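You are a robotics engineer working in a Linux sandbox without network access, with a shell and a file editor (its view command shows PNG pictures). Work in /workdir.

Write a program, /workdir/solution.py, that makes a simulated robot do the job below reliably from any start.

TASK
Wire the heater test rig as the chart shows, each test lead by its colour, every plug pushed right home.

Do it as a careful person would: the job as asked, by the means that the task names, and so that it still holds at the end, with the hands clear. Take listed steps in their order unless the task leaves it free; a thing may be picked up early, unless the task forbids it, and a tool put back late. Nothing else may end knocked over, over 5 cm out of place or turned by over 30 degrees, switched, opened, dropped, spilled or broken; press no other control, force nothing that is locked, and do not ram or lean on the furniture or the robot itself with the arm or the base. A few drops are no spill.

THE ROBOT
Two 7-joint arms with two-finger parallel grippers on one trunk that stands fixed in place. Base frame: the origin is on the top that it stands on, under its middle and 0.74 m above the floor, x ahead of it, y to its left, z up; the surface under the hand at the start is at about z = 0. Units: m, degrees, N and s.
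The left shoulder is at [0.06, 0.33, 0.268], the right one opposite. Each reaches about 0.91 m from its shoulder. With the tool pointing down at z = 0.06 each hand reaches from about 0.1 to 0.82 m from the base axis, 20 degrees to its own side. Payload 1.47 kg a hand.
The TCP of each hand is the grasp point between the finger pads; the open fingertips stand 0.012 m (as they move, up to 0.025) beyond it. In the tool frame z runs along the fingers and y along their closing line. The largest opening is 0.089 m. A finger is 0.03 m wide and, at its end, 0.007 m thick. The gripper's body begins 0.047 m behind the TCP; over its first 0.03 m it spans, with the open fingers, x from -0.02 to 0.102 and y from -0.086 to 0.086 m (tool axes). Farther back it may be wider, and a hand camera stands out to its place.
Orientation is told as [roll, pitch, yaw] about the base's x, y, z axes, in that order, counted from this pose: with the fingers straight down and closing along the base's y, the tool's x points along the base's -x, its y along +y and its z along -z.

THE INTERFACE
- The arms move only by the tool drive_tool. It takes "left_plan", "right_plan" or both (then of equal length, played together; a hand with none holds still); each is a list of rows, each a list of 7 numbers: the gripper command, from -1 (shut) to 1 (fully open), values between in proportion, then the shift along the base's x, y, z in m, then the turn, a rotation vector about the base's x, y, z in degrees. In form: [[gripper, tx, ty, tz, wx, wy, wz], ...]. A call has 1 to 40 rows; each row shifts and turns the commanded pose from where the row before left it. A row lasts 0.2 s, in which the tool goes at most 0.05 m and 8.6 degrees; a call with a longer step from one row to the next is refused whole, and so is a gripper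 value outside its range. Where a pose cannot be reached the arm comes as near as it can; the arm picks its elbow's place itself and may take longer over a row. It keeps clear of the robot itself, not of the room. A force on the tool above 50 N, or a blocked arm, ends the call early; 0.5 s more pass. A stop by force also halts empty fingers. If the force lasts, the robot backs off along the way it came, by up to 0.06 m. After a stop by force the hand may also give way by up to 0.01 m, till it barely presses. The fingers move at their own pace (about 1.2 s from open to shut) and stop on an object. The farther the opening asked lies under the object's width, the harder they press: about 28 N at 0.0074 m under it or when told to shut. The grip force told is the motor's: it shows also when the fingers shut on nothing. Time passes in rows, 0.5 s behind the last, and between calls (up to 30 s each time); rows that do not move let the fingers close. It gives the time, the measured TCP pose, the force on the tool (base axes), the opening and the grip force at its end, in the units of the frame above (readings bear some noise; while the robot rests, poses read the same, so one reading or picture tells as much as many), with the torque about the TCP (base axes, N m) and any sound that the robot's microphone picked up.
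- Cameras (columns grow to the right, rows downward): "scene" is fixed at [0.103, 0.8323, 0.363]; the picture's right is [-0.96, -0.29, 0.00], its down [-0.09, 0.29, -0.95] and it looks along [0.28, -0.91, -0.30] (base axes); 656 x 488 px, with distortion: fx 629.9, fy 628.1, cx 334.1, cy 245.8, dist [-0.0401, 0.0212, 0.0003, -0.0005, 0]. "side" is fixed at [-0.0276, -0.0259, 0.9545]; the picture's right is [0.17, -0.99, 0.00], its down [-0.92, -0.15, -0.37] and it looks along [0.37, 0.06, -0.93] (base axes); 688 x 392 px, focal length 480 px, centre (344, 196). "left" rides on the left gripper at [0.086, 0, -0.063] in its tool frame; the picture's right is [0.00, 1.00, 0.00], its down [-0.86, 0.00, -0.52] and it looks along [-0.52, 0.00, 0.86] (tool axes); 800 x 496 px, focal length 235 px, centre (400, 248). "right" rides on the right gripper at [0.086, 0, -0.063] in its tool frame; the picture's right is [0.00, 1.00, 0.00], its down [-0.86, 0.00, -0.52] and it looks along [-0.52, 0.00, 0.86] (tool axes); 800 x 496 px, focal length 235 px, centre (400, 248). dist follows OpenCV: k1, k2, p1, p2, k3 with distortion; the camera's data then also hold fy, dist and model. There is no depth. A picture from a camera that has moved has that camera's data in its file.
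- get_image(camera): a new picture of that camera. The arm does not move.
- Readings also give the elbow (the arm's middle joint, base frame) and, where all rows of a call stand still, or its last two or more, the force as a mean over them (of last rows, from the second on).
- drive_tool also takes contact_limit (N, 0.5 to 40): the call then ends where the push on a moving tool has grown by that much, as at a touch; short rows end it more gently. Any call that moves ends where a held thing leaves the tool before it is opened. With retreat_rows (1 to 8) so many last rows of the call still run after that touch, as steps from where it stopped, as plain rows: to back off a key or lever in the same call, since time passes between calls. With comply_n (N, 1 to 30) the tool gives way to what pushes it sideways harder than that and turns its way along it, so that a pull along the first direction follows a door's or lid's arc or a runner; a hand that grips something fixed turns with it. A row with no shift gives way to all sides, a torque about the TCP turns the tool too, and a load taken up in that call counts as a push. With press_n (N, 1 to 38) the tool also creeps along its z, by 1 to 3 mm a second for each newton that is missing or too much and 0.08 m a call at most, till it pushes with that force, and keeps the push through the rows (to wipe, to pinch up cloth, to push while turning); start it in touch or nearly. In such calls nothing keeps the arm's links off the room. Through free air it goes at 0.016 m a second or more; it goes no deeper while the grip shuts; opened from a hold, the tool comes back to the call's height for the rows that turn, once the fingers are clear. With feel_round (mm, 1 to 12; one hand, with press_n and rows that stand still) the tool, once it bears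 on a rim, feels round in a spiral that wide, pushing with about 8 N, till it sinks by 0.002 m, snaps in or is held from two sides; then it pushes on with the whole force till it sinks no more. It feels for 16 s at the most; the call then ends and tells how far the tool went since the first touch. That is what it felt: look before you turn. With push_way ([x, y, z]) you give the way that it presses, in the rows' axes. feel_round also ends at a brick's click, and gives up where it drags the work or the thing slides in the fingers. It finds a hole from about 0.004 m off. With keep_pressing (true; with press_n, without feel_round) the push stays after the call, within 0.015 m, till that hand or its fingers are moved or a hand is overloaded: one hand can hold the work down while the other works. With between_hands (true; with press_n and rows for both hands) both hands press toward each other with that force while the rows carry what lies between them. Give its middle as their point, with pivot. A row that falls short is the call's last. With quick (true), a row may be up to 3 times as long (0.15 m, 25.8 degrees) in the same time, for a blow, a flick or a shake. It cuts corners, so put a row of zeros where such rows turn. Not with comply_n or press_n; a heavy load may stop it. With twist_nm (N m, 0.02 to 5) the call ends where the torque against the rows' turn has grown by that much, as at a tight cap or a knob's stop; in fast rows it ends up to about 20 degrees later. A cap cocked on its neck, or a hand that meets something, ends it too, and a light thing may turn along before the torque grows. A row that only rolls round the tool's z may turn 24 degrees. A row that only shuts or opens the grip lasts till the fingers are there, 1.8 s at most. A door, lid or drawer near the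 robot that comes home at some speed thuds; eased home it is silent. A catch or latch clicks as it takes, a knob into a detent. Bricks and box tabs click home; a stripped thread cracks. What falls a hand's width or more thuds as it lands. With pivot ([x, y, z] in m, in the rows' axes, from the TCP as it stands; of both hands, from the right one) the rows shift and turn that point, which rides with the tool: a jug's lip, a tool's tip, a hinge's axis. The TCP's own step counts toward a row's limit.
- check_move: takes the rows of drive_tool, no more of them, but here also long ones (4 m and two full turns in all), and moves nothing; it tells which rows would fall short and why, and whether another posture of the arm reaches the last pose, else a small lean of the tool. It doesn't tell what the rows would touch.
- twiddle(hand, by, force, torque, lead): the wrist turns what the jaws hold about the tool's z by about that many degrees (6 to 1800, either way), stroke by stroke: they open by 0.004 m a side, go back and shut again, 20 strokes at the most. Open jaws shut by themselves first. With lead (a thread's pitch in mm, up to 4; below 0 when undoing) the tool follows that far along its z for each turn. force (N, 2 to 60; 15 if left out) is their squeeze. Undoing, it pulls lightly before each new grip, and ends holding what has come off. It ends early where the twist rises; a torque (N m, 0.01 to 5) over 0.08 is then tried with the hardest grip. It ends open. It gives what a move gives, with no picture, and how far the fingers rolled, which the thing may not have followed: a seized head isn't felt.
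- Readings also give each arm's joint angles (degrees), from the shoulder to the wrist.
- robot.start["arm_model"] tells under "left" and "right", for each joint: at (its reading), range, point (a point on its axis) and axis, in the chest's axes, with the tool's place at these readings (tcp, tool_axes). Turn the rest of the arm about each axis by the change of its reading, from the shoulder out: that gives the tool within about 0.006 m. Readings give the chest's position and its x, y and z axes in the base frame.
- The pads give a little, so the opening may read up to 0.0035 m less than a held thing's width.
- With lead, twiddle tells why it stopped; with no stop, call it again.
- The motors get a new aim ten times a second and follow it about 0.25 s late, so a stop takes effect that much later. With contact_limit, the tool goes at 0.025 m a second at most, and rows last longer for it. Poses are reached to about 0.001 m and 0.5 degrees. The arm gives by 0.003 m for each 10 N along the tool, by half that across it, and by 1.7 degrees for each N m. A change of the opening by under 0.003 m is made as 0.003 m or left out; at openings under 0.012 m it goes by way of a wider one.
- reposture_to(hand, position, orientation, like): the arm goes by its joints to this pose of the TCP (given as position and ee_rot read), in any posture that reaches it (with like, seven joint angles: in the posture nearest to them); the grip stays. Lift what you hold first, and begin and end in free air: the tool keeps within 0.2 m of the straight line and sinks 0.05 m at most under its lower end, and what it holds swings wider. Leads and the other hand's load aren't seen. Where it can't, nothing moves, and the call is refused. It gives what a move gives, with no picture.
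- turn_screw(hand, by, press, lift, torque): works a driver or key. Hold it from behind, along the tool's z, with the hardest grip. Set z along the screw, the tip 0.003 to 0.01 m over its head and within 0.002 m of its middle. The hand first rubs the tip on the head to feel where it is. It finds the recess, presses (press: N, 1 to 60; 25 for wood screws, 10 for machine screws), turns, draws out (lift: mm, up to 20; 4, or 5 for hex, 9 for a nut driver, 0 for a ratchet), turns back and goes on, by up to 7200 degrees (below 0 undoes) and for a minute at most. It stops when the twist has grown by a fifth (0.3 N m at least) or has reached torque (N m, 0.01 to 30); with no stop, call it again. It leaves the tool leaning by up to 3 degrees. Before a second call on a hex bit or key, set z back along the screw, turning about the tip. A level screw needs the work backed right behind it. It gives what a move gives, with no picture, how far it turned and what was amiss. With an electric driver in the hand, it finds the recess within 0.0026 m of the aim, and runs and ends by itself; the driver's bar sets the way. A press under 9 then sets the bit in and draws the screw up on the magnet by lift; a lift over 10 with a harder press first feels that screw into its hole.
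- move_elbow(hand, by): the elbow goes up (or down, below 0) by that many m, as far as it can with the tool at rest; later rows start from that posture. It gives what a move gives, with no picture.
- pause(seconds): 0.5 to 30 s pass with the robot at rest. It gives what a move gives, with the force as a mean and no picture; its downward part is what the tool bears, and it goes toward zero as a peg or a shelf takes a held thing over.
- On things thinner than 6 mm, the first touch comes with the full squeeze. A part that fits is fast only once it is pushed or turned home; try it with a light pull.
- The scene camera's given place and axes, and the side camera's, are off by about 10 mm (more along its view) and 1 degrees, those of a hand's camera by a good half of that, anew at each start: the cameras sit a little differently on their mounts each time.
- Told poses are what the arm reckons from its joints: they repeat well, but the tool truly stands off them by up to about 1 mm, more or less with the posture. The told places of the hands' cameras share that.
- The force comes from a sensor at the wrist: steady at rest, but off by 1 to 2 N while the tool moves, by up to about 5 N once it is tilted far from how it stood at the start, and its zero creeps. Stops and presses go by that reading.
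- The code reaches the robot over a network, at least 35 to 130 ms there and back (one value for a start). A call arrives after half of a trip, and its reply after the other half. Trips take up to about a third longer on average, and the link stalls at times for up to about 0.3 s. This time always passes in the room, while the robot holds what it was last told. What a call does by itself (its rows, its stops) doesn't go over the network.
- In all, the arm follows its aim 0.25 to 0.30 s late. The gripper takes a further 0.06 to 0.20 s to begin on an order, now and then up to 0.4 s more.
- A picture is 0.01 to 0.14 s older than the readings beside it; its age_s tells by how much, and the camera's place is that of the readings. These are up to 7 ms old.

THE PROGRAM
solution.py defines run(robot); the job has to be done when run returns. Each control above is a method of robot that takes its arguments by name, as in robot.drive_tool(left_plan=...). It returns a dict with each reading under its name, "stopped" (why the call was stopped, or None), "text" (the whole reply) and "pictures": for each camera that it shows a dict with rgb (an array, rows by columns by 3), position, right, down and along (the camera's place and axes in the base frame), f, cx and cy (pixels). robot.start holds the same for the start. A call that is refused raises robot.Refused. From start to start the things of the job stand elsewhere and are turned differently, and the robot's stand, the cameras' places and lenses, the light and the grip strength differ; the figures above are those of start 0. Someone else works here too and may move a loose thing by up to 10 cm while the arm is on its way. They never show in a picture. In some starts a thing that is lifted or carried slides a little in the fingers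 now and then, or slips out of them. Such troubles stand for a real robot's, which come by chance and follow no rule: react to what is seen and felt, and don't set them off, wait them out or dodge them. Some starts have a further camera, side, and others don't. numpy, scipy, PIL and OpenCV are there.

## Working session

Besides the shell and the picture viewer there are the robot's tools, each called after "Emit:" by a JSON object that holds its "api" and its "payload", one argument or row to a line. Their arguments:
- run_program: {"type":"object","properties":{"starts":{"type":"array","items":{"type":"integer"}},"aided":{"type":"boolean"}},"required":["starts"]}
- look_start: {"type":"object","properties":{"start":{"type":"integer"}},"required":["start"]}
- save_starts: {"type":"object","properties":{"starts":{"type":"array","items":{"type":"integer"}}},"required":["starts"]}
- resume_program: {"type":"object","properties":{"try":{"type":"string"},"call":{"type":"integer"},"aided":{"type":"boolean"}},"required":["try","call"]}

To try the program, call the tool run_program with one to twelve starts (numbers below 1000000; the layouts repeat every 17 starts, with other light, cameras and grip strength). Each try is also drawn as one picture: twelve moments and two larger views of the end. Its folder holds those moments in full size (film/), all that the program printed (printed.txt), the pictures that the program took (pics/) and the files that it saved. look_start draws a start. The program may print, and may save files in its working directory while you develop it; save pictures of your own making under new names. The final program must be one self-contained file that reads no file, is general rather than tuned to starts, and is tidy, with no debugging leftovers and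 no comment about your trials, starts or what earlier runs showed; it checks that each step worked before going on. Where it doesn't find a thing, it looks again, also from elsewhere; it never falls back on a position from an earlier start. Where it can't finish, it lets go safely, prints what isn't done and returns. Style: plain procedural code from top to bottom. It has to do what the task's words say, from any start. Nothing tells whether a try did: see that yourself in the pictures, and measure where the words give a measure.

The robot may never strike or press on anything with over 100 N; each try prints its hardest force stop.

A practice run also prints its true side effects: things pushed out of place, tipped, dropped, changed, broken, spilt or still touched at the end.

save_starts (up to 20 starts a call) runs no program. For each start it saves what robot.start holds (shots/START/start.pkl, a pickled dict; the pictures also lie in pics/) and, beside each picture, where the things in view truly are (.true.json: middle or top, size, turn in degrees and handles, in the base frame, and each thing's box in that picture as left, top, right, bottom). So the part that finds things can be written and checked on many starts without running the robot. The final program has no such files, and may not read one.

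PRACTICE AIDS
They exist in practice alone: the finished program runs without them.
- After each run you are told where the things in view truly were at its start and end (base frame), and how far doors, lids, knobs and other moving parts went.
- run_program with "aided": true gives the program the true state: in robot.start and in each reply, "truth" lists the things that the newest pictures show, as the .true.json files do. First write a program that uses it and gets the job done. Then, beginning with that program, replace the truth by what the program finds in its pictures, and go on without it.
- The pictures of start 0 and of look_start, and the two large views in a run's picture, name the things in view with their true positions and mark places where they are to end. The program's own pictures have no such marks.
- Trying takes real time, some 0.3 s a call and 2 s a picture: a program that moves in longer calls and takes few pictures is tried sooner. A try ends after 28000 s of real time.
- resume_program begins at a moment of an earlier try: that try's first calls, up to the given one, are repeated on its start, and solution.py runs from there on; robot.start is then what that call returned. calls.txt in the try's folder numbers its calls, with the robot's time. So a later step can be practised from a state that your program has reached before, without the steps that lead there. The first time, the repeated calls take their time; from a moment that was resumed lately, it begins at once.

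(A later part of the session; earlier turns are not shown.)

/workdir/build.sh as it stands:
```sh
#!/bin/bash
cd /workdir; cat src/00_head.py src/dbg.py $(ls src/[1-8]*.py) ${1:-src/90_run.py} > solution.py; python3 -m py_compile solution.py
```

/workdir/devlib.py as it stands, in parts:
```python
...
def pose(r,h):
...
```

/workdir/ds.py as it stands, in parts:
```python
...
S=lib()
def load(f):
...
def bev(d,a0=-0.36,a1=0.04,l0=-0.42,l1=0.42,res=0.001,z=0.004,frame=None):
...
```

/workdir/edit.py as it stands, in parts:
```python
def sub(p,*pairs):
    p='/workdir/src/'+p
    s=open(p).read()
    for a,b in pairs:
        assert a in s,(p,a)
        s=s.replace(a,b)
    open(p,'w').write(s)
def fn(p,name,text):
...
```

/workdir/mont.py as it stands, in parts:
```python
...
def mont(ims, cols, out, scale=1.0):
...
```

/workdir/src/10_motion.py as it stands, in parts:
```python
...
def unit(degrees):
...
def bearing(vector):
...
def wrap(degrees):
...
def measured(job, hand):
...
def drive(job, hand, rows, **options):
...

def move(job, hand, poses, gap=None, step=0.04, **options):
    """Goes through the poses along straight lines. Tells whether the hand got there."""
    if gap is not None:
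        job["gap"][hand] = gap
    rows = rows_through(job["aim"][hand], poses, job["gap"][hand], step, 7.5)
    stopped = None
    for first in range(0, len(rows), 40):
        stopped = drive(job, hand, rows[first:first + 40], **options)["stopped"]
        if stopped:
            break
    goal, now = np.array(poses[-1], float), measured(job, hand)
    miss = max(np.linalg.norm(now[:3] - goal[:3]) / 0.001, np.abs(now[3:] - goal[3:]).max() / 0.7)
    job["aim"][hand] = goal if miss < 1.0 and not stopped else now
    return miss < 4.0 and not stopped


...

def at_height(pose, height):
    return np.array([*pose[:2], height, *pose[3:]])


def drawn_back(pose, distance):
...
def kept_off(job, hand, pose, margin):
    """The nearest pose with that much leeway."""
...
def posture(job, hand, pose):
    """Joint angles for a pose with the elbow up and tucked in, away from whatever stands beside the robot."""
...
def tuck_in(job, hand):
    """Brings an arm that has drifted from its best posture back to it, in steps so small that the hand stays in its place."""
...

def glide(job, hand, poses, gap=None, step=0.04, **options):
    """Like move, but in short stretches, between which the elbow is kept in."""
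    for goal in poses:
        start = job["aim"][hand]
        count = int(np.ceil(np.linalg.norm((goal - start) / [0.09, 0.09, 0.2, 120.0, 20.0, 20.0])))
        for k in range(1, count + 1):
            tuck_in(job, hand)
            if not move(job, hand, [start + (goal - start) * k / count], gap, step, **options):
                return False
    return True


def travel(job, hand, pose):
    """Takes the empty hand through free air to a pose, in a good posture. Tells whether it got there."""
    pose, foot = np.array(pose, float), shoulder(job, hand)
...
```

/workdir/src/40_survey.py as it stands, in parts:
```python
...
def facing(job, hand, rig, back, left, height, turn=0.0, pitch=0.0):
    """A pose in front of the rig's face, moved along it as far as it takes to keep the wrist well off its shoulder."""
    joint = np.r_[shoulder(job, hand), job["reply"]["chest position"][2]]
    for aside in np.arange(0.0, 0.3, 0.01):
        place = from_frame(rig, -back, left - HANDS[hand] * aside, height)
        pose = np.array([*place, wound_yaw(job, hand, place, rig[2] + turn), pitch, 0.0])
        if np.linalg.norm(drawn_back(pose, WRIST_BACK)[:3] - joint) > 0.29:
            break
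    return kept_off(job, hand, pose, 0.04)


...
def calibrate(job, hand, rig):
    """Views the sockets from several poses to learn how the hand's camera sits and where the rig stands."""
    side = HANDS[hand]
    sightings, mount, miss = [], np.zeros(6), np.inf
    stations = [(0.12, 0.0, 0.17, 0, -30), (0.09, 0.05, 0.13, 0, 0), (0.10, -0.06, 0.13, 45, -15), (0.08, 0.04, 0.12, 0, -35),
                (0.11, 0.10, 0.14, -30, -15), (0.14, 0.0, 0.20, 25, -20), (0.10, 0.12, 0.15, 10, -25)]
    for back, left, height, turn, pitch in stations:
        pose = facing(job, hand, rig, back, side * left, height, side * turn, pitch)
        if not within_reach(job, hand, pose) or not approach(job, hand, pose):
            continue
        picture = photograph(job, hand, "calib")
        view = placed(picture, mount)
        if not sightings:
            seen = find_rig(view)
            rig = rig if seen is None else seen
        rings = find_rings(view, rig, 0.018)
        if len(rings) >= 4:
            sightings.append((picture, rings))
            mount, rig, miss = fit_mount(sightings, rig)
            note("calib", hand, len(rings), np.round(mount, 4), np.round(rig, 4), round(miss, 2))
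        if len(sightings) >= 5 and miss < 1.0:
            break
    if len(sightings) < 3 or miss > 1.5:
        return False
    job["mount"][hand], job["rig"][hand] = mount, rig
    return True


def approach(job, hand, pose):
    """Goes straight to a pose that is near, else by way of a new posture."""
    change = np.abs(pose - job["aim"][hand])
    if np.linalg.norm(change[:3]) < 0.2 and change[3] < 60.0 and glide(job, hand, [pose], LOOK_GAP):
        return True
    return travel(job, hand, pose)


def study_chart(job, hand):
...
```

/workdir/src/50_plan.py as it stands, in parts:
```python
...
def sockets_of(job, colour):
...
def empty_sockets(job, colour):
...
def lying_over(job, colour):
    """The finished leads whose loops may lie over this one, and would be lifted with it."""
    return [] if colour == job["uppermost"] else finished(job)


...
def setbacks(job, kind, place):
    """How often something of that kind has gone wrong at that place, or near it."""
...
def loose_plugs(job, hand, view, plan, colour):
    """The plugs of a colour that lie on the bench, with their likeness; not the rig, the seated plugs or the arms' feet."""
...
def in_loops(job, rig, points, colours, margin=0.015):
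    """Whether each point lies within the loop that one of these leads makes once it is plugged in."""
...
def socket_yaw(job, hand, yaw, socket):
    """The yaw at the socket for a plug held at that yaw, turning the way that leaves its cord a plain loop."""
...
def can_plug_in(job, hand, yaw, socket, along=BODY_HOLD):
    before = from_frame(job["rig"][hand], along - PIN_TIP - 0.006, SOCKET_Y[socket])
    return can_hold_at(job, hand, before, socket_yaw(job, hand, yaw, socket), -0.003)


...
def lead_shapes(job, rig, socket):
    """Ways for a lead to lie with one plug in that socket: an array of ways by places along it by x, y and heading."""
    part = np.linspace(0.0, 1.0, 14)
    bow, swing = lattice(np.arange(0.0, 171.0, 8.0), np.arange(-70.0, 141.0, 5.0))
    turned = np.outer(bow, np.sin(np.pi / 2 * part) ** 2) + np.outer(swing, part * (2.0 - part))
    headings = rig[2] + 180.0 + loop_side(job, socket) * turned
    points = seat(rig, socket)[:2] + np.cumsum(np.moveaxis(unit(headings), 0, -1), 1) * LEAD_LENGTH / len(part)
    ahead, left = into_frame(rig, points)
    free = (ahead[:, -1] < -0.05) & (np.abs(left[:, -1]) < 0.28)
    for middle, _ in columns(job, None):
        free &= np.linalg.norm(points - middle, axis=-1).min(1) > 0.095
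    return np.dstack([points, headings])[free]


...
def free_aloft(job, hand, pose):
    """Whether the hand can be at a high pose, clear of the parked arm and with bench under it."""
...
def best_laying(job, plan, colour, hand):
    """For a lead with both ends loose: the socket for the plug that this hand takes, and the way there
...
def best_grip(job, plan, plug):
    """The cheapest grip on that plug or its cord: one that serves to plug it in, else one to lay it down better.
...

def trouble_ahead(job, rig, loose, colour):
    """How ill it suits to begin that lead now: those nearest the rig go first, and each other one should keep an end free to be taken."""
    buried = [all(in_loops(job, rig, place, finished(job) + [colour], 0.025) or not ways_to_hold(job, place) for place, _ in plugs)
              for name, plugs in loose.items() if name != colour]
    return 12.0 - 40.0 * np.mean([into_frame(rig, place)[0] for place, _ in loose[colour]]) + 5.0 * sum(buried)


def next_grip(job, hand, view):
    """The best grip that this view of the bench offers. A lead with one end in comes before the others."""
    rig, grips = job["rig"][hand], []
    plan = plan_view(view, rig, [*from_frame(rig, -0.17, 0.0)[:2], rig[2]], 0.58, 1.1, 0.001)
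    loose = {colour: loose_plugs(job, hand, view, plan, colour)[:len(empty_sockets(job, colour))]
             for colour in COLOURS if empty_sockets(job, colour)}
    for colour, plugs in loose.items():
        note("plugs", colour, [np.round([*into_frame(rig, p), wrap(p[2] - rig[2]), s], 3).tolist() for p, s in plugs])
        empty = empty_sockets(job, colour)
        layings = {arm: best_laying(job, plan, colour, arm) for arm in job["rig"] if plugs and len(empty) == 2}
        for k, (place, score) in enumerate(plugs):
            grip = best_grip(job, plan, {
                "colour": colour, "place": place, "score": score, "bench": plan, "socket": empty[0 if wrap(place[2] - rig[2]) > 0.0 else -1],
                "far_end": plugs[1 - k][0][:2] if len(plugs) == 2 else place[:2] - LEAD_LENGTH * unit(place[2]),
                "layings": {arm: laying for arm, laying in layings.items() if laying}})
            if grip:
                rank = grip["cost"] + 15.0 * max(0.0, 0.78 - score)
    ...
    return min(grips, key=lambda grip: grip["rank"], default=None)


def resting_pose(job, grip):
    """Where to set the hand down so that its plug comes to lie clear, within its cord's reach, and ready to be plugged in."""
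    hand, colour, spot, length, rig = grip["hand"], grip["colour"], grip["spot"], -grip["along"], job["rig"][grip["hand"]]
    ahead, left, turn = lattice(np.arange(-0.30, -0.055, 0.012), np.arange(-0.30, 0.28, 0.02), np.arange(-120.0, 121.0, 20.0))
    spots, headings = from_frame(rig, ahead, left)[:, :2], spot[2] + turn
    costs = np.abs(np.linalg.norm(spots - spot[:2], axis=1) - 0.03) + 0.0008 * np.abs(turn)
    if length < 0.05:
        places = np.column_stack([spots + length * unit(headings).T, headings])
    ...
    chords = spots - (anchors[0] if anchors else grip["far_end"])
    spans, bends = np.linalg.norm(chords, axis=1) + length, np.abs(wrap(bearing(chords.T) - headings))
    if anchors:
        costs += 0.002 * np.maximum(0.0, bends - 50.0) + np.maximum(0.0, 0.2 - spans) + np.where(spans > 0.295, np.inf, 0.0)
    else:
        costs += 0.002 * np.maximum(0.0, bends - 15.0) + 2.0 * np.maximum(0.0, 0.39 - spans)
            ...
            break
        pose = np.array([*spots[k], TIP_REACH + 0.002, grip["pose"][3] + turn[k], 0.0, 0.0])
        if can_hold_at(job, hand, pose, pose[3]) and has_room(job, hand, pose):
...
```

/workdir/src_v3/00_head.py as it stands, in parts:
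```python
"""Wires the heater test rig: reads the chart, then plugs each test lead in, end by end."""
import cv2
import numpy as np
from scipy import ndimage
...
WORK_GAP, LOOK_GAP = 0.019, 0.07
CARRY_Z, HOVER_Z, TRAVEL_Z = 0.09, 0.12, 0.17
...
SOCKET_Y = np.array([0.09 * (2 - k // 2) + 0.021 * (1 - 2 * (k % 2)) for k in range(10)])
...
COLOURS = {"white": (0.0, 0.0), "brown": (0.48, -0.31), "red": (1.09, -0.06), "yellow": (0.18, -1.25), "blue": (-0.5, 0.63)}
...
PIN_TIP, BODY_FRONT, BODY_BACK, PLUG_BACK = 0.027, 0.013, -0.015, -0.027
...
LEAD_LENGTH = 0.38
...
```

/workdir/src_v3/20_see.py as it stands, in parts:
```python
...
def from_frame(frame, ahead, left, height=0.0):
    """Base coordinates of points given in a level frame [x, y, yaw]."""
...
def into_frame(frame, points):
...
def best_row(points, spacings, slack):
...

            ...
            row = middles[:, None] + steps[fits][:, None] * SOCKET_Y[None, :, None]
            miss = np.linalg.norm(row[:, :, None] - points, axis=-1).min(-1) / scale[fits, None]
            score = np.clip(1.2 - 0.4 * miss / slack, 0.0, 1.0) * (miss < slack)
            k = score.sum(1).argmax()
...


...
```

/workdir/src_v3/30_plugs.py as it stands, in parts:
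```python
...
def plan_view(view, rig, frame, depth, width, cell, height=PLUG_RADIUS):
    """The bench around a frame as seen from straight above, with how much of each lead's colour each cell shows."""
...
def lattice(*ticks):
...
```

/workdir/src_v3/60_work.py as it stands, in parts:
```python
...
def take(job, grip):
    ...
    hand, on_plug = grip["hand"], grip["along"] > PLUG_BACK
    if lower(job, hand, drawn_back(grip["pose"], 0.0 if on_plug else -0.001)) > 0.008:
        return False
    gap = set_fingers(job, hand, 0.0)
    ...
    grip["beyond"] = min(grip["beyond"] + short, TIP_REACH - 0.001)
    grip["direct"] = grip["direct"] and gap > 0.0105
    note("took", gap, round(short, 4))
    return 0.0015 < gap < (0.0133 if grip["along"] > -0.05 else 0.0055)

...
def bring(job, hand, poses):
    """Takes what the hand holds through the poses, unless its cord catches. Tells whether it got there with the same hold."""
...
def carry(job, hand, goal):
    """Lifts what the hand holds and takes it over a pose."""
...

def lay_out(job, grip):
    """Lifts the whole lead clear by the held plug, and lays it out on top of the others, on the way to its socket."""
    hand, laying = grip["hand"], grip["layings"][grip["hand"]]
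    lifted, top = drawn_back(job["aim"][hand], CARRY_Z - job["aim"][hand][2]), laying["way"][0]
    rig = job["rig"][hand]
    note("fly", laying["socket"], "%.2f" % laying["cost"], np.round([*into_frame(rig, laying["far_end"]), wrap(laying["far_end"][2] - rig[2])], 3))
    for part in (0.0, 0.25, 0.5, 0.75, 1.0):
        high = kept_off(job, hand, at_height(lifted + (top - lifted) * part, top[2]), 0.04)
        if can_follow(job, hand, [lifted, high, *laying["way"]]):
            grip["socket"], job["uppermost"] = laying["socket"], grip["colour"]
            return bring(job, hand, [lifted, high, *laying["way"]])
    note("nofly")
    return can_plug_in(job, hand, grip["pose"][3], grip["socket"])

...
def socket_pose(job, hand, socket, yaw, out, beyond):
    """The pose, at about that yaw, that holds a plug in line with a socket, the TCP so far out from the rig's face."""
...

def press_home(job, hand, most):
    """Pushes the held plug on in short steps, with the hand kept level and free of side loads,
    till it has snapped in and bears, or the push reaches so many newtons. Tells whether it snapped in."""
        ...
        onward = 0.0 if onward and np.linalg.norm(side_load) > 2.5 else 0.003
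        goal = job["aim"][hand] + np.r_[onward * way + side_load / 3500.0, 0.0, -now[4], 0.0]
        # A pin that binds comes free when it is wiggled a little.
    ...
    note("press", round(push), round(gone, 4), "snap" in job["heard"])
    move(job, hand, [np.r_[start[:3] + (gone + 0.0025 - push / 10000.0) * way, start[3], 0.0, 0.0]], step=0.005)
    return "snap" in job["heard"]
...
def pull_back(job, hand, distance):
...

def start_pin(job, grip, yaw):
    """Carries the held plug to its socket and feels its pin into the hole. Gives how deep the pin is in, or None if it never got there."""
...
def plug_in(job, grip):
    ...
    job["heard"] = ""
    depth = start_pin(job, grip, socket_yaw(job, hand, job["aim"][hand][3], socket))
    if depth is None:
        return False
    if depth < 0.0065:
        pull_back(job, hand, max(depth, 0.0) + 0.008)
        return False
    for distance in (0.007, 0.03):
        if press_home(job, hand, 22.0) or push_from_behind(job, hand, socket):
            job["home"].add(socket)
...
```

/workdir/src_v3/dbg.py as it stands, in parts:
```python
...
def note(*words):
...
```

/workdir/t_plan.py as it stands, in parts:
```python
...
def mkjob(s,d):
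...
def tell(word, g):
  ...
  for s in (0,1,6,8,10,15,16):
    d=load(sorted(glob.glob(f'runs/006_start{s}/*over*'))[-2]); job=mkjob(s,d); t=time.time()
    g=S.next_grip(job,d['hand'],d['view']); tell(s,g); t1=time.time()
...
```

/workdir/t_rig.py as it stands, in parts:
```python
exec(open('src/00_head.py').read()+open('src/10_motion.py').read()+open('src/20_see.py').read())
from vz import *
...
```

```bash
cd /workdir && cat > /tmp/e2.py <<'EOF'
import sys; sys.path.insert(0,'/workdir')
from edit import *
sub('00_head.py',('import cv2\n','from itertools import permutations\n\nimport cv2\n'))
fn('10_motion.py','glide','''
def glide(job, hand, poses, gap=None, step=0.04, **options):
    """Like move, but in short stretches, between which the elbow is kept in. Tells whether nothing held the hand back."""
    for goal in poses:
        start = job["aim"][hand]
        count = int(np.ceil(np.linalg.norm((goal - start) / [0.09, 0.09, 0.2, 100.0, 20.0, 20.0])))
        for k in range(1, count + 1):
            tuck_in(job, hand)
            move(job, hand, [start + (goal - start) * k / count], gap, step, **options)
            stopped = job["reply"]["stopped"]
            if stopped and ("as was asked" not in stopped or load(job, hand) > 2.5):
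                return False
    return True
''')
sub('10_motion.py',('''def at_height(''','''def load(job, hand):
    return np.linalg.norm(job["reply"][hand + "_wrist_force"])


def at_height('''))
sub('40_survey.py',('for aside in np.arange(0.0, 0.3, 0.01):','for aside in sorted(np.arange(-0.14, 0.3, 0.01), key=abs):'))
fn('40_survey.py','approach','''
def approach(job, hand, pose):
    """Goes straight to a pose that is near, else by way of a new posture."""
    change = np.abs(pose - job["aim"][hand])
    if np.linalg.norm(change[:3]) < 0.2 and change[3] < 60.0:
        glide(job, hand, [pose], LOOK_GAP)
    return miss(job["aim"][hand], pose) < 4.0 or travel(job, hand, pose)
''')
sub('10_motion.py',('''    miss = max(np.linalg.norm(now[:3] - goal[:3]) / 0.001, np.abs(now[3:] - goal[3:]).max() / 0.7)
    job["aim"][hand] = goal if miss < 1.0 and not stopped else now
    return miss < 4.0 and not stopped''','''    job["aim"][hand] = goal if miss(now, goal) < 1.0 and not stopped else now
    return miss(now, goal) < 4.0 and not stopped'''),
('''def move(''','''def miss(pose, goal):
    """How far a pose is from a goal, in multiples of what the arm usually misses by."""
    return max(np.linalg.norm(pose[:3] - goal[:3]) / 0.001, np.abs(pose[3:] - goal[3:]).max() / 0.7)


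def move('''))
sub('40_survey.py',('sightings, mount, miss = [], np.zeros(6), np.inf','sightings, mount, error = [], np.zeros(6), np.inf'),
 ('mount, rig, miss = fit_mount','mount, rig, error = fit_mount'),('round(miss, 2)','round(error, 2)'),('and miss < 1.0','and error < 1.0'),('or miss > 1.5','or error > 1.5'))
sub('20_see.py',('miss = np.linalg.norm(row','apart = np.linalg.norm(row'),('0.4 * miss / slack, 0.0, 1.0) * (miss < slack)','0.4 * apart / slack, 0.0, 1.0) * (apart < slack)'))
sub('50_plan.py',('socket_yaw(job, hand, yaw, socket), -0.003)','socket_yaw(job, hand, yaw, socket), -0.007)'),('np.abs(left[:, -1]) < 0.28','np.abs(left[:, -1]) < 0.26'))
fn('50_plan.py','trouble_ahead','''
def burial(job, rig, spot, colour):
    """How much that lead, once it is plugged in, would be in the way of a grip at that spot."""
    ahead, left = into_frame(rig, spot)
    under_plug = ahead > -0.075 and np.abs(left - SOCKET_Y[sockets_of(job, colour)]).min() < 0.05
    return 6.0 * in_loops(job, rig, spot, [colour], 0.025) + 15.0 * under_plug


def first_lead(job, rig, grips):
    """The lead to begin with, so that each other one keeps an end free to be taken in its turn; else the one nearest the rig."""
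    colours = sorted({grip["colour"] for grip in grips})
    ends = {colour: [(grip["rank"], into_frame(rig, grip["spot"])[0], {name: burial(job, rig, grip["spot"], name) for name in colours})
                     for grip in grips if grip["colour"] == colour] for colour in colours}

    def trouble(order):
        return sum(min((0.7 if turn else 1.0) * rank + sum(buried[name] for name in order[:turn]) for rank, _, buried in ends[colour])
                   + 20.0 * turn * max(ahead for _, ahead, _ in ends[colour]) for turn, colour in enumerate(order))

    note("order", min(permutations(colours), key=trouble))
    return min(permutations(colours), key=trouble)[0]
''')
fn('50_plan.py','next_grip','''
def grips_on_lead(job, hand, view, plan, colour):
    """The best grip on each loose plug of a lead."""
    rig, empty, grips = job["rig"][hand], empty_sockets(job, colour), []
    plugs = loose_plugs(job, hand, view, plan, colour)[:len(empty)]
    note("plugs", colour, [np.round([*into_frame(rig, p), wrap(p[2] - rig[2]), s], 3).tolist() for p, s in plugs])
    to_lay_out = plugs and len(empty) == 2 and colour != job["uppermost"]
    layings = {arm: best_laying(job, plan, colour, arm) for arm in job["rig"] if to_lay_out}
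    for k, (place, score) in enumerate(plugs):
        far_end = plugs[1 - k][0][:2] if len(plugs) == 2 else place[:2] - LEAD_LENGTH * unit(place[2])
        grip = best_grip(job, plan, {
            "colour": colour, "place": place, "score": score, "bench": plan, "far_end": far_end, "begun": len(empty) == 1,
            "socket": empty[0 if into_frame(rig, place)[1] > into_frame(rig, far_end)[1] else -1],
            "layings": {arm: laying for arm, laying in layings.items() if laying}})
        if grip:
            grips.append(dict(grip, rank=grip["cost"] + 15.0 * max(0.0, 0.78 - score) + 20.0 * (not grip["begun"])))
    return grips


def next_grip(job, hand, view):
    """The best grip that this view of the bench offers. A lead with one end in comes before the others."""
    rig = job["rig"][hand]
    plan = plan_view(view, rig, [*from_frame(rig, -0.17, 0.0)[:2], rig[2]], 0.58, 1.1, 0.001)
    grips = [grip for colour in COLOURS if empty_sockets(job, colour) for grip in grips_on_lead(job, hand, view, plan, colour)]
    urgent = [grip for grip in grips if (grip["begun"] or grip["colour"] == job["uppermost"]) and grip["cost"] < 16.0]
    if grips and not urgent:
        colour = first_lead(job, rig, grips)
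        urgent = [grip for grip in grips if grip["colour"] == colour]
    return min(urgent, key=lambda grip: grip["rank"], default=None)
''')
sub('50_plan.py',('''    hand, colour, spot, length, rig = grip["hand"], grip["colour"], grip["spot"], -grip["along"], job["rig"][grip["hand"]]
    ahead, left, turn = lattice(np.arange(-0.30, -0.055, 0.012), np.arange(-0.30, 0.28, 0.02), np.arange(-120.0, 121.0, 20.0))
    spots, headings = from_frame(rig, ahead, left)[:, :2], spot[2] + turn
    costs = np.abs(np.linalg.norm(spots - spot[:2], axis=1) - 0.03) + 0.0008 * np.abs(turn)
''','''    hand, colour, length = grip["hand"], grip["colour"], -grip["along"]
    rig, now = job["rig"][hand], job["aim"][hand]
    ahead, left, turn = lattice(np.arange(-0.30, -0.055, 0.012), np.arange(-0.30, 0.25, 0.02), np.arange(-120.0, 121.0, 20.0))
    spots, headings = from_frame(rig, ahead, left)[:, :2], grip["spot"][2] + now[3] - grip["pose"][3] + turn
    costs = np.abs(np.linalg.norm(spots - now[:2], axis=1) - 0.03) + 0.0008 * np.abs(turn)
'''),
('''    spans, bends = np.linalg.norm(chords, axis=1) + length, np.abs(wrap(bearing(chords.T) - headings))
    if anchors:
        costs += 0.002 * np.maximum(0.0, bends - 50.0) + np.maximum(0.0, 0.2 - spans) + np.where(spans > 0.295, np.inf, 0.0)
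''','''    spans, bends = np.linalg.norm(chords, axis=1) + length + 0.065 * len(anchors), np.abs(wrap(bearing(chords.T) - headings))
    if anchors or colour == job["uppermost"]:
        costs += 0.002 * np.maximum(0.0, bends - 50.0) + np.maximum(0.0, 0.265 - spans) + np.where(spans > 0.36, np.inf, 0.0)
'''),
('TIP_REACH + 0.002, grip["pose"][3] + turn[k], 0.0, 0.0])','TIP_REACH + 0.002, now[3] + turn[k], 0.0, 0.0])'))
sub('60_work.py',('''-0.001)) > 0.008:
        return False''','''-0.001)) > 0.008 or load(job, hand) > 7.0:
        return False'''),
('''    grip["direct"] = grip["direct"] and gap > 0.0105
''','''    grip["direct"] = grip["direct"] and gap > 0.0105 and (short < 0.002 or setbacks(job, "laid", grip["spot"]) > 0.5)
'''))
fn('60_work.py','lay_out','''
def lay_out(job, grip):
    """Lifts the whole lead clear by the held plug, and lays it out on top of the others, on the way to its socket."""
    hand, laying = grip["hand"], grip["layings"][grip["hand"]]
    lifted, top = drawn_back(job["aim"][hand], CARRY_Z - job["aim"][hand][2]), laying["way"][0]
    rig = job["rig"][hand]
    note("fly", laying["socket"], "%.2f" % laying["cost"], np.round([*into_frame(rig, laying["far_end"]), wrap(laying["far_end"][2] - rig[2])], 3))
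    highs = [kept_off(job, hand, at_height(lifted + (top - lifted) * part, top[2]), 0.04) for part in np.arange(0.0, 1.0, 0.1)]
    if not bring(job, hand, [lifted, next((pose for pose in highs if free_aloft(job, hand, pose)), top), top]):
        return False
    grip["socket"], grip["far_end"], job["uppermost"] = laying["socket"], laying["far_end"][:2], grip["colour"]
    return bring(job, hand, laying["way"][1:])
''')
sub('60_work.py',('def press_home(job, hand, most):','def press_home(job, hand, most, pitch=0.0):'),
('with the hand kept level and free of side loads,','with the hand kept at that pitch and free of side loads,'),
('0.0, -now[4], 0.0]','0.0, pitch - now[4], 0.0]'),('* way, start[3], 0.0, 0.0]], step=0.005)','* way, start[3], pitch, 0.0]], step=0.005)'),
('if press_home(job, hand, 22.0) or','if press_home(job, hand, 22.0, grip.pop("pitch", 0.0)) or'))
fn('60_work.py','start_pin','''
def pin_depth(job, grip):
    held = drawn_back(measured(job, grip["hand"]), -grip["beyond"])
    return into_frame(job["rig"][grip["hand"]], held)[0] + PIN_TIP - grip["along"]


def feel_for_hole(job, hand):
    drive(job, hand, [[-1.0] + [0.0] * 6] * 4, press_n=10.0, feel_round=5.0, push_way=[*unit(job["rig"][hand][2]).tolist(), 0.0])
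    job["aim"][hand] = measured(job, hand)


def start_pin(job, grip):
    """Carries the held plug to its socket and feels its pin into the hole. Tells whether it got to the socket."""
    hand, length = grip["hand"], PIN_TIP - grip["along"]
    yaw = socket_yaw(job, hand, job["aim"][hand][3], grip["socket"])
    far, near, level, inside = (socket_pose(job, hand, grip["socket"], yaw, length - depth, grip["beyond"] + rise)
                                for depth, rise in ((-0.013, 0.0), (-0.010, 0.012), (-0.006, 0.0), (0.010, 0.0)))
    far, near, level = (kept_off(job, hand, pose, -0.003) for pose in (far, near, level))
    if not (carry(job, hand, far) and move(job, hand, [near, level], step=0.005, contact_limit=8.0)):
        return False
    move(job, hand, [inside], step=0.002, contact_limit=5.0)
    if pin_depth(job, grip) < 0.007:
        note("feel", round(pin_depth(job, grip), 4))
        feel_for_hole(job, hand)
        note("off", np.round([pin_depth(job, grip), into_frame(job["rig"][hand], job["aim"][hand])[1] - SOCKET_Y[grip["socket"]], job["aim"][hand][2] - level[2]], 4))
    droop = job["aim"][hand][2] - level[2]
    if 0.002 < pin_depth(job, grip) < 0.0105 and abs(droop) > 0.0015:
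        # The plug sits askew in the fingers: the hand tips about the pin till the plug is level.
        tilt = float(np.clip(-droop / length, -0.12, 0.12))
        grip["pitch"] = np.degrees(tilt)
        shift = tilt * np.r_[grip["beyond"] * unit(yaw), length]
        move(job, hand, [np.r_[job["aim"][hand][:3] + shift, level[3], grip["pitch"], 0.0]], step=0.001)
        feel_for_hole(job, hand)
        note("tipped", round(grip["pitch"]), round(pin_depth(job, grip), 4))
    return True
''')
sub('60_work.py',('''    depth = start_pin(job, grip, socket_yaw(job, hand, job["aim"][hand][3], socket))
    if depth is None:
        return False
    if depth < 0.0065:
        pull_back(job, hand, max(depth, 0.0) + 0.008)
''','''    if not start_pin(job, grip):
        return False
    if pin_depth(job, grip) < 0.006:
        pull_back(job, hand, max(pin_depth(job, grip), 0.0) + 0.008)
'''))
EOF
python3 /tmp/e2.py && ./build.sh && cat > t_ord.py <<'EOF'
from t_plan import *
S.note=lambda *a: print('  ',*a) if a[0]=='order' else None
ims=[]
def px(d,p):
    a,l=S.into_frame(d['rig'],p); return np.round(np.stack([(0.36-l)/0.002,(0.03-a)/0.002],-1)).astype(np.int32)
for s in range(17):
    fs=[]
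    for run in sorted(glob.glob('runs/0*_start*')):
        if int(run[5:8])>=7 and int(run[14:])%17==s and glob.glob(run+'/*over*'): fs=sorted(glob.glob(run+'/*over*'))[:1]
    fs=fs or sorted(glob.glob(f'runs/006_start{s}/*over*'))[-2:]
    if not fs: continue
    d=load(fs[0]); job=mkjob(s,d); job['uppermost']=None; t=time.time()
    g=S.next_grip(job,d['hand'],d['view']); tell('%d %.1fs'%(s,time.time()-t),g)
    b=bev(d,-0.29,0.03,-0.36,0.36,0.002); cv2.circle(b,tuple(map(int,px(d,g['spot']))),6,(0,255,0),1); cv2.putText(b,str(s),(2,150),0,0.5,(0,255,0),1); ims.append(b)
mont(ims,4,'v/a.png')
EOF
python3 t_ord.py | sed "s/[(),']//g" | paste - - | cut -c1-130
```

```text
   order blue white brown yellow red	0 2.5s blue 0 left direct cost 0.00 along -0.008 roll 0 mess 0.00 80
   order blue white brown yellow red	1 2.2s blue 0 right direct cost 0.00 along -0.008 roll 0 mess 0.00 77
   order white brown blue yellow red	2 2.2s white 2 left direct cost 0.13 along -0.012 roll 0 mess 0.05 100
   order white red brown blue yellow	3 2.1s white 7 left direct cost 0.40 along -0.008 roll 10 mess 0.00 275
   order white brown yellow blue red	4 1.9s white 2 right direct cost 0.32 along -0.008 roll -8 mess 0.00 73
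   order white brown blue yellow red	6 2.2s white 2 right direct cost 0.42 along -0.008 roll -8 mess 0.00 72
   order white brown blue yellow red	7 2.2s white 7 right direct cost 0.38 along -0.008 roll 8 mess 0.00 257
   order white brown red blue yellow	8 2.1s white 2 right direct cost 0.48 along -0.008 roll -12 mess 0.00 82
   order white brown blue yellow red	10 1.9s white 2 right direct cost 0.45 along -0.008 roll -8 mess 0.00 72
   order white blue brown yellow red	11 2.2s white 2 left direct cost 0.40 along -0.008 roll -10 mess 0.00 86
   order blue white brown yellow red	12 2.3s blue 3 left direct cost 0.19 along -0.008 roll 0 mess 0.00 249
   order white blue brown yellow red	13 2.2s white 2 right direct cost 0.00 along -0.008 roll 0 mess 0.00 82
   order white brown blue yellow red	15 2.5s white 7 right direct cost 0.32 along -0.008 roll 8 mess 0.00 300
   order blue white brown yellow red	16 1.8s blue 3 right relay cost 3.50 along -0.008 roll 0 mess 0.00 98
```

View /workdir/v/a.png

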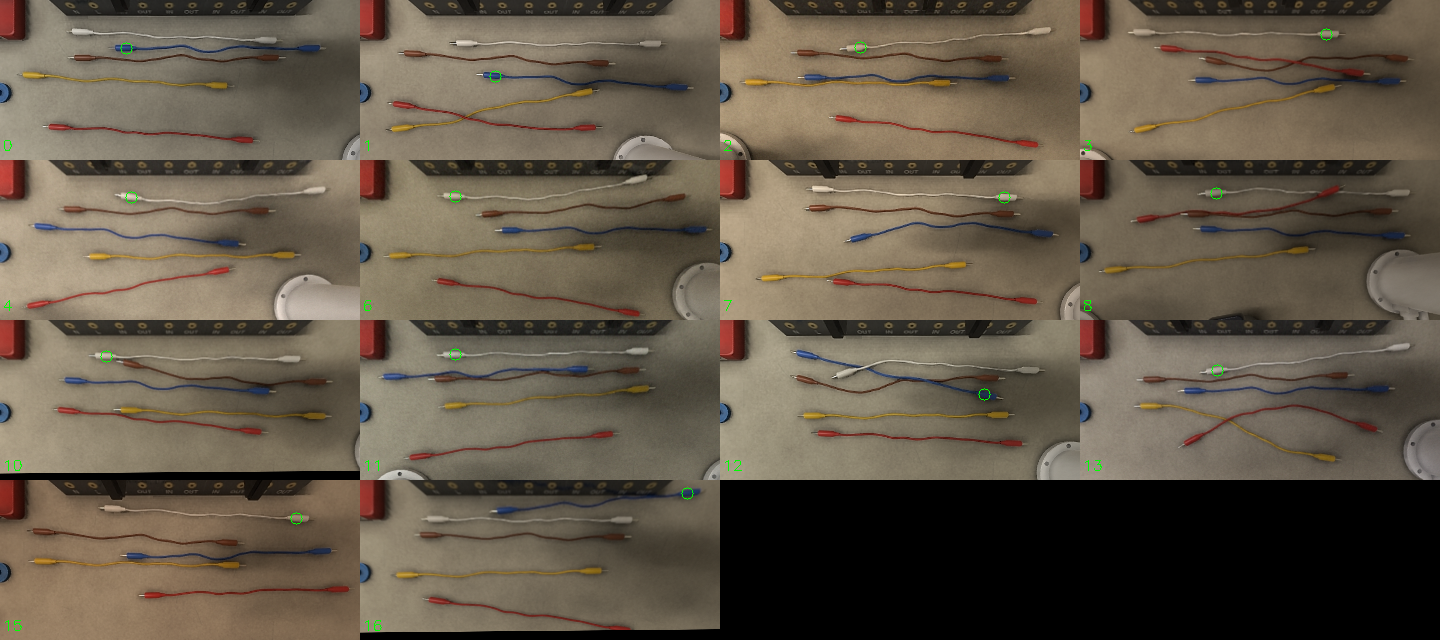

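Emit:
{"api": "run_program", "payload": {
  "starts": [57,59,58,66,50,54]
}}

```text
start 57: the program ran to its end; ended at 1015 s after 522 calls; force stops 0; side effects: none; picture: runs/016_start57/film.png
truly, at the start (base frame, m): white test lead middle [0.33, -0.069, 0.003]; white banana plug middle [0.369, 0.115, 0.006], turned 3.0 degrees; white banana plug middle [0.312, -0.257, 0.006], turned 138.0 degrees; brown test lead middle [0.285, -0.135, 0.003]; brown banana plug middle [0.317, 0.051, 0.006], turned 154.0 degrees; brown banana plug middle [0.26, -0.322, 0.006], turned 22.0 degrees; blue test lead middle [0.234, -0.163, 0.003]; blue banana plug middle [0.276, 0.021, 0.006], turned 35.0 degrees; blue banana plug middle [0.189, -0.347, 0.006], turned 125.0 degrees; yellow test lead middle [0.242, 0.06, 0.003]; yellow banana plug middle [0.279, 0.246, 0.006], turned 147.0 degrees; yellow banana plug middle [0.207, -0.125, 0.006], turned 14.0 degrees; red test lead middle [0.134, -0.007, 0.003]; red banana plug middle [0.207, 0.167, 0.006], turned 0.0 degrees; red banana plug middle [0.059, -0.18, 0.006], turned 126.0 degrees; wiring chart middle [0.571, -0.117, 0.133], turned -104.0 degrees
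truly, at the end (base frame, m): white test lead middle [0.275, -0.046, 0.014]; white banana plug middle [0.332, -0.173, 0.032], turned 75.0 degrees; white banana plug middle [0.383, 0.043, 0.032], turned 77.0 degrees; brown test lead middle [0.282, 0.046, 0.014]; brown banana plug middle [0.363, -0.045, 0.032], turned 49.0 degrees; brown banana plug middle [0.395, 0.09, 0.032], turned 106.0 degrees; blue test lead middle [0.295, 0.091, 0.016]; blue banana plug middle [0.374, 0.002, 0.032], turned 71.0 degrees; blue banana plug middle [0.405, 0.13, 0.032], turned 90.0 degrees; yellow test lead middle [0.23, -0.173, 0.015]; yellow banana plug middle [0.342, -0.132, 0.032], turned 48.0 degrees; yellow banana plug middle [0.31, -0.26, 0.032], turned -163.0 degrees; red test lead middle [0.24, -0.13, 0.018]; red banana plug middle [0.32, -0.22, 0.032], turned 65.0 degrees; red banana plug middle [0.353, -0.085, 0.032], turned 14.0 degrees

start 59: the program ran to its end; ended at 1187 s after 614 calls; force stops 0; side effects: none; picture: runs/016_start59/film.png
truly, at the start (base frame, m): white test lead middle [0.269, -0.18, 0.003]; white banana plug middle [0.298, 0.007, 0.006], turned 126.0 degrees; white banana plug middle [0.232, -0.365, 0.006], turned 171.0 degrees; brown test lead middle [0.231, -0.138, 0.003]; brown banana plug middle [0.263, 0.048, 0.006], turned -6.0 degrees; brown banana plug middle [0.202, -0.325, 0.006], turned 30.0 degrees; blue test lead middle [0.191, -0.156, 0.003]; blue banana plug middle [0.23, 0.029, 0.006], turned 36.0 degrees; blue banana plug middle [0.151, -0.341, 0.006], turned 127.0 degrees; yellow test lead middle [0.169, 0.038, 0.003]; yellow banana plug middle [0.183, 0.227, 0.006], turned 153.0 degrees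; yellow banana plug middle [0.156, -0.15, 0.006], turned 21.0 degrees; red test lead middle [0.257, -0.04, 0.003]; red banana plug middle [0.271, 0.147, 0.006], turned 1.0 degrees; red banana plug middle [0.259, -0.227, 0.01], turned 174.0 degrees; wiring chart middle [0.523, -0.131, 0.133], turned -100.0 degrees
truly, at the end (base frame, m): white test lead middle [0.227, -0.092, 0.021]; white banana plug middle [0.288, -0.202, 0.032], turned -101.0 degrees; white banana plug middle [0.327, 0.016, 0.032], turned -100.0 degrees; brown test lead middle [0.224, 0.013, 0.016]; brown banana plug middle [0.311, -0.072, 0.032], turned 78.0 degrees; brown banana plug middle [0.335, 0.064, 0.032], turned -123.0 degrees; blue test lead middle [0.233, 0.06, 0.017]; blue banana plug middle [0.342, 0.105, 0.032], turned 66.0 degrees; blue banana plug middle [0.319, -0.025, 0.032], turned 65.0 degrees; yellow test lead middle [0.213, -0.25, 0.031]; yellow banana plug middle [0.294, -0.161, 0.032], turned -100.0 degrees; yellow banana plug middle [0.27, -0.29, 0.032], turned 78.0 degrees; red test lead middle [0.196, -0.163, 0.013]; red banana plug middle [0.279, -0.249, 0.032], turned 70.0 degrees; red banana plug middle [0.303, -0.113, 0.032], turned 168.0 degrees

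start 58: the program ran to its end; ended at 986 s after 515 calls; force stops 0; side effects: none; picture: runs/016_start58/film.png
truly, at the start (base frame, m): white test lead middle [0.365, -0.03, 0.003]; white banana plug middle [0.411, 0.153, 0.006], turned 9.0 degrees; white banana plug middle [0.317, -0.213, 0.006], turned 108.0 degrees; brown test lead middle [0.332, -0.017, 0.003]; brown banana plug middle [0.375, 0.167, 0.006], turned 134.0 degrees; brown banana plug middle [0.287, -0.201, 0.006], turned 12.0 degrees; blue test lead middle [0.284, -0.086, 0.003]; blue banana plug middle [0.3, 0.1, 0.006], turned 133.0 degrees; blue banana plug middle [0.233, -0.268, 0.006], turned 115.0 degrees; yellow test lead middle [0.232, 0.099, 0.003]; yellow banana plug middle [0.259, 0.286, 0.006], turned 150.0 degrees; yellow banana plug middle [0.207, -0.088, 0.006], turned 17.0 degrees; red test lead middle [0.166, -0.029, 0.003]; red banana plug middle [0.223, 0.151, 0.006], turned 6.0 degrees; red banana plug middle [0.109, -0.209, 0.006], turned 131.0 degrees; wiring chart middle [0.611, -0.054, 0.133], turned -102.0 degrees
truly, at the end (base frame, m): white test lead middle [0.313, 0.012, 0.016]; white banana plug middle [0.373, -0.117, 0.032], turned 78.0 degrees; white banana plug middle [0.419, 0.1, 0.032], turned 79.0 degrees; brown test lead middle [0.318, 0.098, 0.013]; brown banana plug middle [0.428, 0.147, 0.032], turned 62.0 degrees; brown banana plug middle [0.399, 0.012, 0.032], turned -121.0 degrees; blue test lead middle [0.328, 0.146, 0.015]; blue banana plug middle [0.41, 0.059, 0.032], turned 78.0 degrees; blue banana plug middle [0.437, 0.188, 0.032], turned 89.0 degrees; yellow test lead middle [0.272, -0.12, 0.015]; yellow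 banana plug middle [0.382, -0.076, 0.032], turned -100.0 degrees; yellow banana plug middle [0.355, -0.205, 0.032], turned -118.0 degrees; red test lead middle [0.28, -0.077, 0.017]; red banana plug middle [0.363, -0.164, 0.032], turned -40.0 degrees; red banana plug middle [0.391, -0.029, 0.032], turned 178.0 degrees

start 66: the program ran to its end; ended at 95 s after 67 calls; force stops 0; side effects: none; picture: runs/016_start66/film.png
truly, at the start (base frame, m): white test lead middle [0.472, -0.319, 0.003]; white banana plug middle [0.383, -0.153, 0.006], turned 51.0 degrees; white banana plug middle [0.561, -0.486, 0.006], turned 150.0 degrees; brown test lead middle [0.359, -0.225, 0.003]; brown banana plug middle [0.271, -0.057, 0.006], turned 178.0 degrees; brown banana plug middle [0.448, -0.392, 0.006], turned 48.0 degrees; blue test lead middle [0.425, -0.399, 0.003]; blue banana plug middle [0.325, -0.239, 0.006], turned 71.0 degrees; blue banana plug middle [0.528, -0.557, 0.006], turned 159.0 degrees; yellow test lead middle [0.316, -0.254, 0.003]; yellow banana plug middle [0.223, -0.09, 0.006], turned -178.0 degrees; yellow banana plug middle [0.412, -0.418, 0.006], turned 64.0 degrees; red test lead middle [0.379, -0.467, 0.003]; red banana plug middle [0.276, -0.309, 0.006], turned 56.0 degrees; red banana plug middle [0.482, -0.626, 0.006], turned -179.0 degrees; knurled nut middle [0.14, 0.097, 0.091], turned -59.0 degrees
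truly, at the end (base frame, m): white test lead middle [0.472, -0.319, 0.003]; white banana plug middle [0.383, -0.153, 0.006], turned 51.0 degrees; white banana plug middle [0.561, -0.486, 0.006], turned 150.0 degrees; brown test lead middle [0.359, -0.225, 0.003]; brown banana plug middle [0.271, -0.057, 0.006], turned 178.0 degrees; brown banana plug middle [0.448, -0.392, 0.006], turned 48.0 degrees; blue test lead middle [0.425, -0.399, 0.003]; blue banana plug middle [0.325, -0.239, 0.006], turned 71.0 degrees; blue banana plug middle [0.528, -0.557, 0.006], turned 159.0 degrees; yellow test lead middle [0.316, -0.254, 0.003]; yellow banana plug middle [0.223, -0.09, 0.006], turned -178.0 degrees; yellow banana plug middle [0.412, -0.418, 0.006], turned 64.0 degrees; red test lead middle [0.379, -0.467, 0.003]; red banana plug middle [0.276, -0.309, 0.006], turned 56.0 degrees; red banana plug middle [0.482, -0.626, 0.006], turned -179.0 degrees
Nothing is wired: the chart couldn't be read.

start 50: the program ran to its end; ended at 935 s after 488 calls; force stops 0; side effects: none; picture: runs/016_start50/film.png
truly, at the start (base frame, m): white test lead middle [0.361, 0.062, 0.003]; white banana plug middle [0.365, 0.251, 0.006], turned 22.0 degrees; white banana plug middle [0.357, -0.127, 0.006], turned 121.0 degrees; brown test lead middle [0.328, 0.077, 0.003]; brown banana plug middle [0.333, 0.266, 0.006], turned 148.0 degrees; brown banana plug middle [0.324, -0.112, 0.006], turned 18.0 degrees; blue test lead middle [0.395, -0.073, 0.003]; blue banana plug middle [0.379, 0.115, 0.006], turned 51.0 degrees; blue banana plug middle [0.409, -0.262, 0.006], turned 152.0 degrees; yellow test lead middle [0.255, 0.124, 0.003]; yellow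 banana plug middle [0.255, 0.313, 0.006], turned 158.0 degrees; yellow banana plug middle [0.257, -0.065, 0.006], turned 26.0 degrees; red test lead middle [0.172, 0.065, 0.003]; red banana plug middle [0.203, 0.251, 0.006], turned 14.0 degrees; red banana plug middle [0.139, -0.121, 0.006], turned 139.0 degrees; wiring chart middle [0.617, 0.064, 0.133], turned -90.0 degrees
truly, at the end (base frame, m): white test lead middle [0.314, 0.041, 0.015]; white banana plug middle [0.397, -0.07, 0.032], turned 98.0 degrees; white banana plug middle [0.401, 0.151, 0.032], turned 91.0 degrees; brown test lead middle [0.303, 0.133, 0.014]; brown banana plug middle [0.402, 0.2, 0.032], turned 75.0 degrees; brown banana plug middle [0.399, 0.062, 0.032], turned -92.0 degrees; blue test lead middle [0.303, 0.178, 0.015]; blue banana plug middle [0.4, 0.109, 0.032], turned 1.0 degrees; blue banana plug middle [0.402, 0.242, 0.032], turned 103.0 degrees; yellow test lead middle [0.298, -0.093, 0.015]; yellow banana plug middle [0.398, -0.028, 0.032], turned 42.0 degrees; yellow banana plug middle [0.394, -0.16, 0.032], turned -124.0 degrees; red test lead middle [0.298, -0.049, 0.018]; red banana plug middle [0.399, 0.02, 0.032], turned 108.0 degrees; red banana plug middle [0.396, -0.118, 0.032], turned -104.0 degrees

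start 54: the program ran to its end; ended at 928 s after 489 calls; force stops 0; side effects: none; picture: runs/016_start54/film.png
truly, at the start (base frame, m): white test lead middle [0.37, 0.047, 0.003]; white banana plug middle [0.359, 0.236, 0.006], turned 26.0 degrees; white banana plug middle [0.379, -0.142, 0.006], turned 125.0 degrees; brown test lead middle [0.322, -0.093, 0.003]; brown banana plug middle [0.312, 0.093, 0.006], turned 9.0 degrees; brown banana plug middle [0.339, -0.28, 0.006], turned 2.0 degrees; blue test lead middle [0.284, -0.079, 0.003]; blue banana plug middle [0.272, 0.11, 0.006], turned 45.0 degrees; blue banana plug middle [0.293, -0.267, 0.006], turned 148.0 degrees; yellow test lead middle [0.219, 0.041, 0.003]; yellow banana plug middle [0.168, 0.223, 0.006], turned 174.0 degrees; yellow banana plug middle [0.272, -0.141, 0.006], turned 41.0 degrees; red test lead middle [0.322, -0.007, 0.004]; red banana plug middle [0.33, 0.181, 0.006], turned 8.0 degrees; red banana plug middle [0.306, -0.196, 0.006], turned -169.0 degrees; knurled nut middle [0.273, 0.471, 0.091], turned -86.0 degrees
truly, at the end (base frame, m): white test lead middle [0.313, -0.004, 0.014]; white banana plug middle [0.39, 0.112, 0.032], turned 56.0 degrees; white banana plug middle [0.405, -0.109, 0.032], turned 96.0 degrees; brown test lead middle [0.293, 0.087, 0.015]; brown banana plug middle [0.397, 0.023, 0.032], turned -43.0 degrees; brown banana plug middle [0.388, 0.16, 0.032], turned -158.0 degrees; blue test lead middle [0.292, 0.131, 0.016]; blue banana plug middle [0.394, 0.07, 0.032], turned 164.0 degrees; blue banana plug middle [0.386, 0.202, 0.032], turned 115.0 degrees; yellow test lead middle [0.306, -0.141, 0.017]; yellow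 banana plug middle [0.41, -0.199, 0.032], turned 93.0 degrees; yellow banana plug middle [0.403, -0.067, 0.032], turned 93.0 degrees; red test lead middle [0.305, -0.092, 0.015]; red banana plug middle [0.408, -0.157, 0.032], turned -65.0 degrees; red banana plug middle [0.4, -0.019, 0.032], turned -138.0 degrees
```

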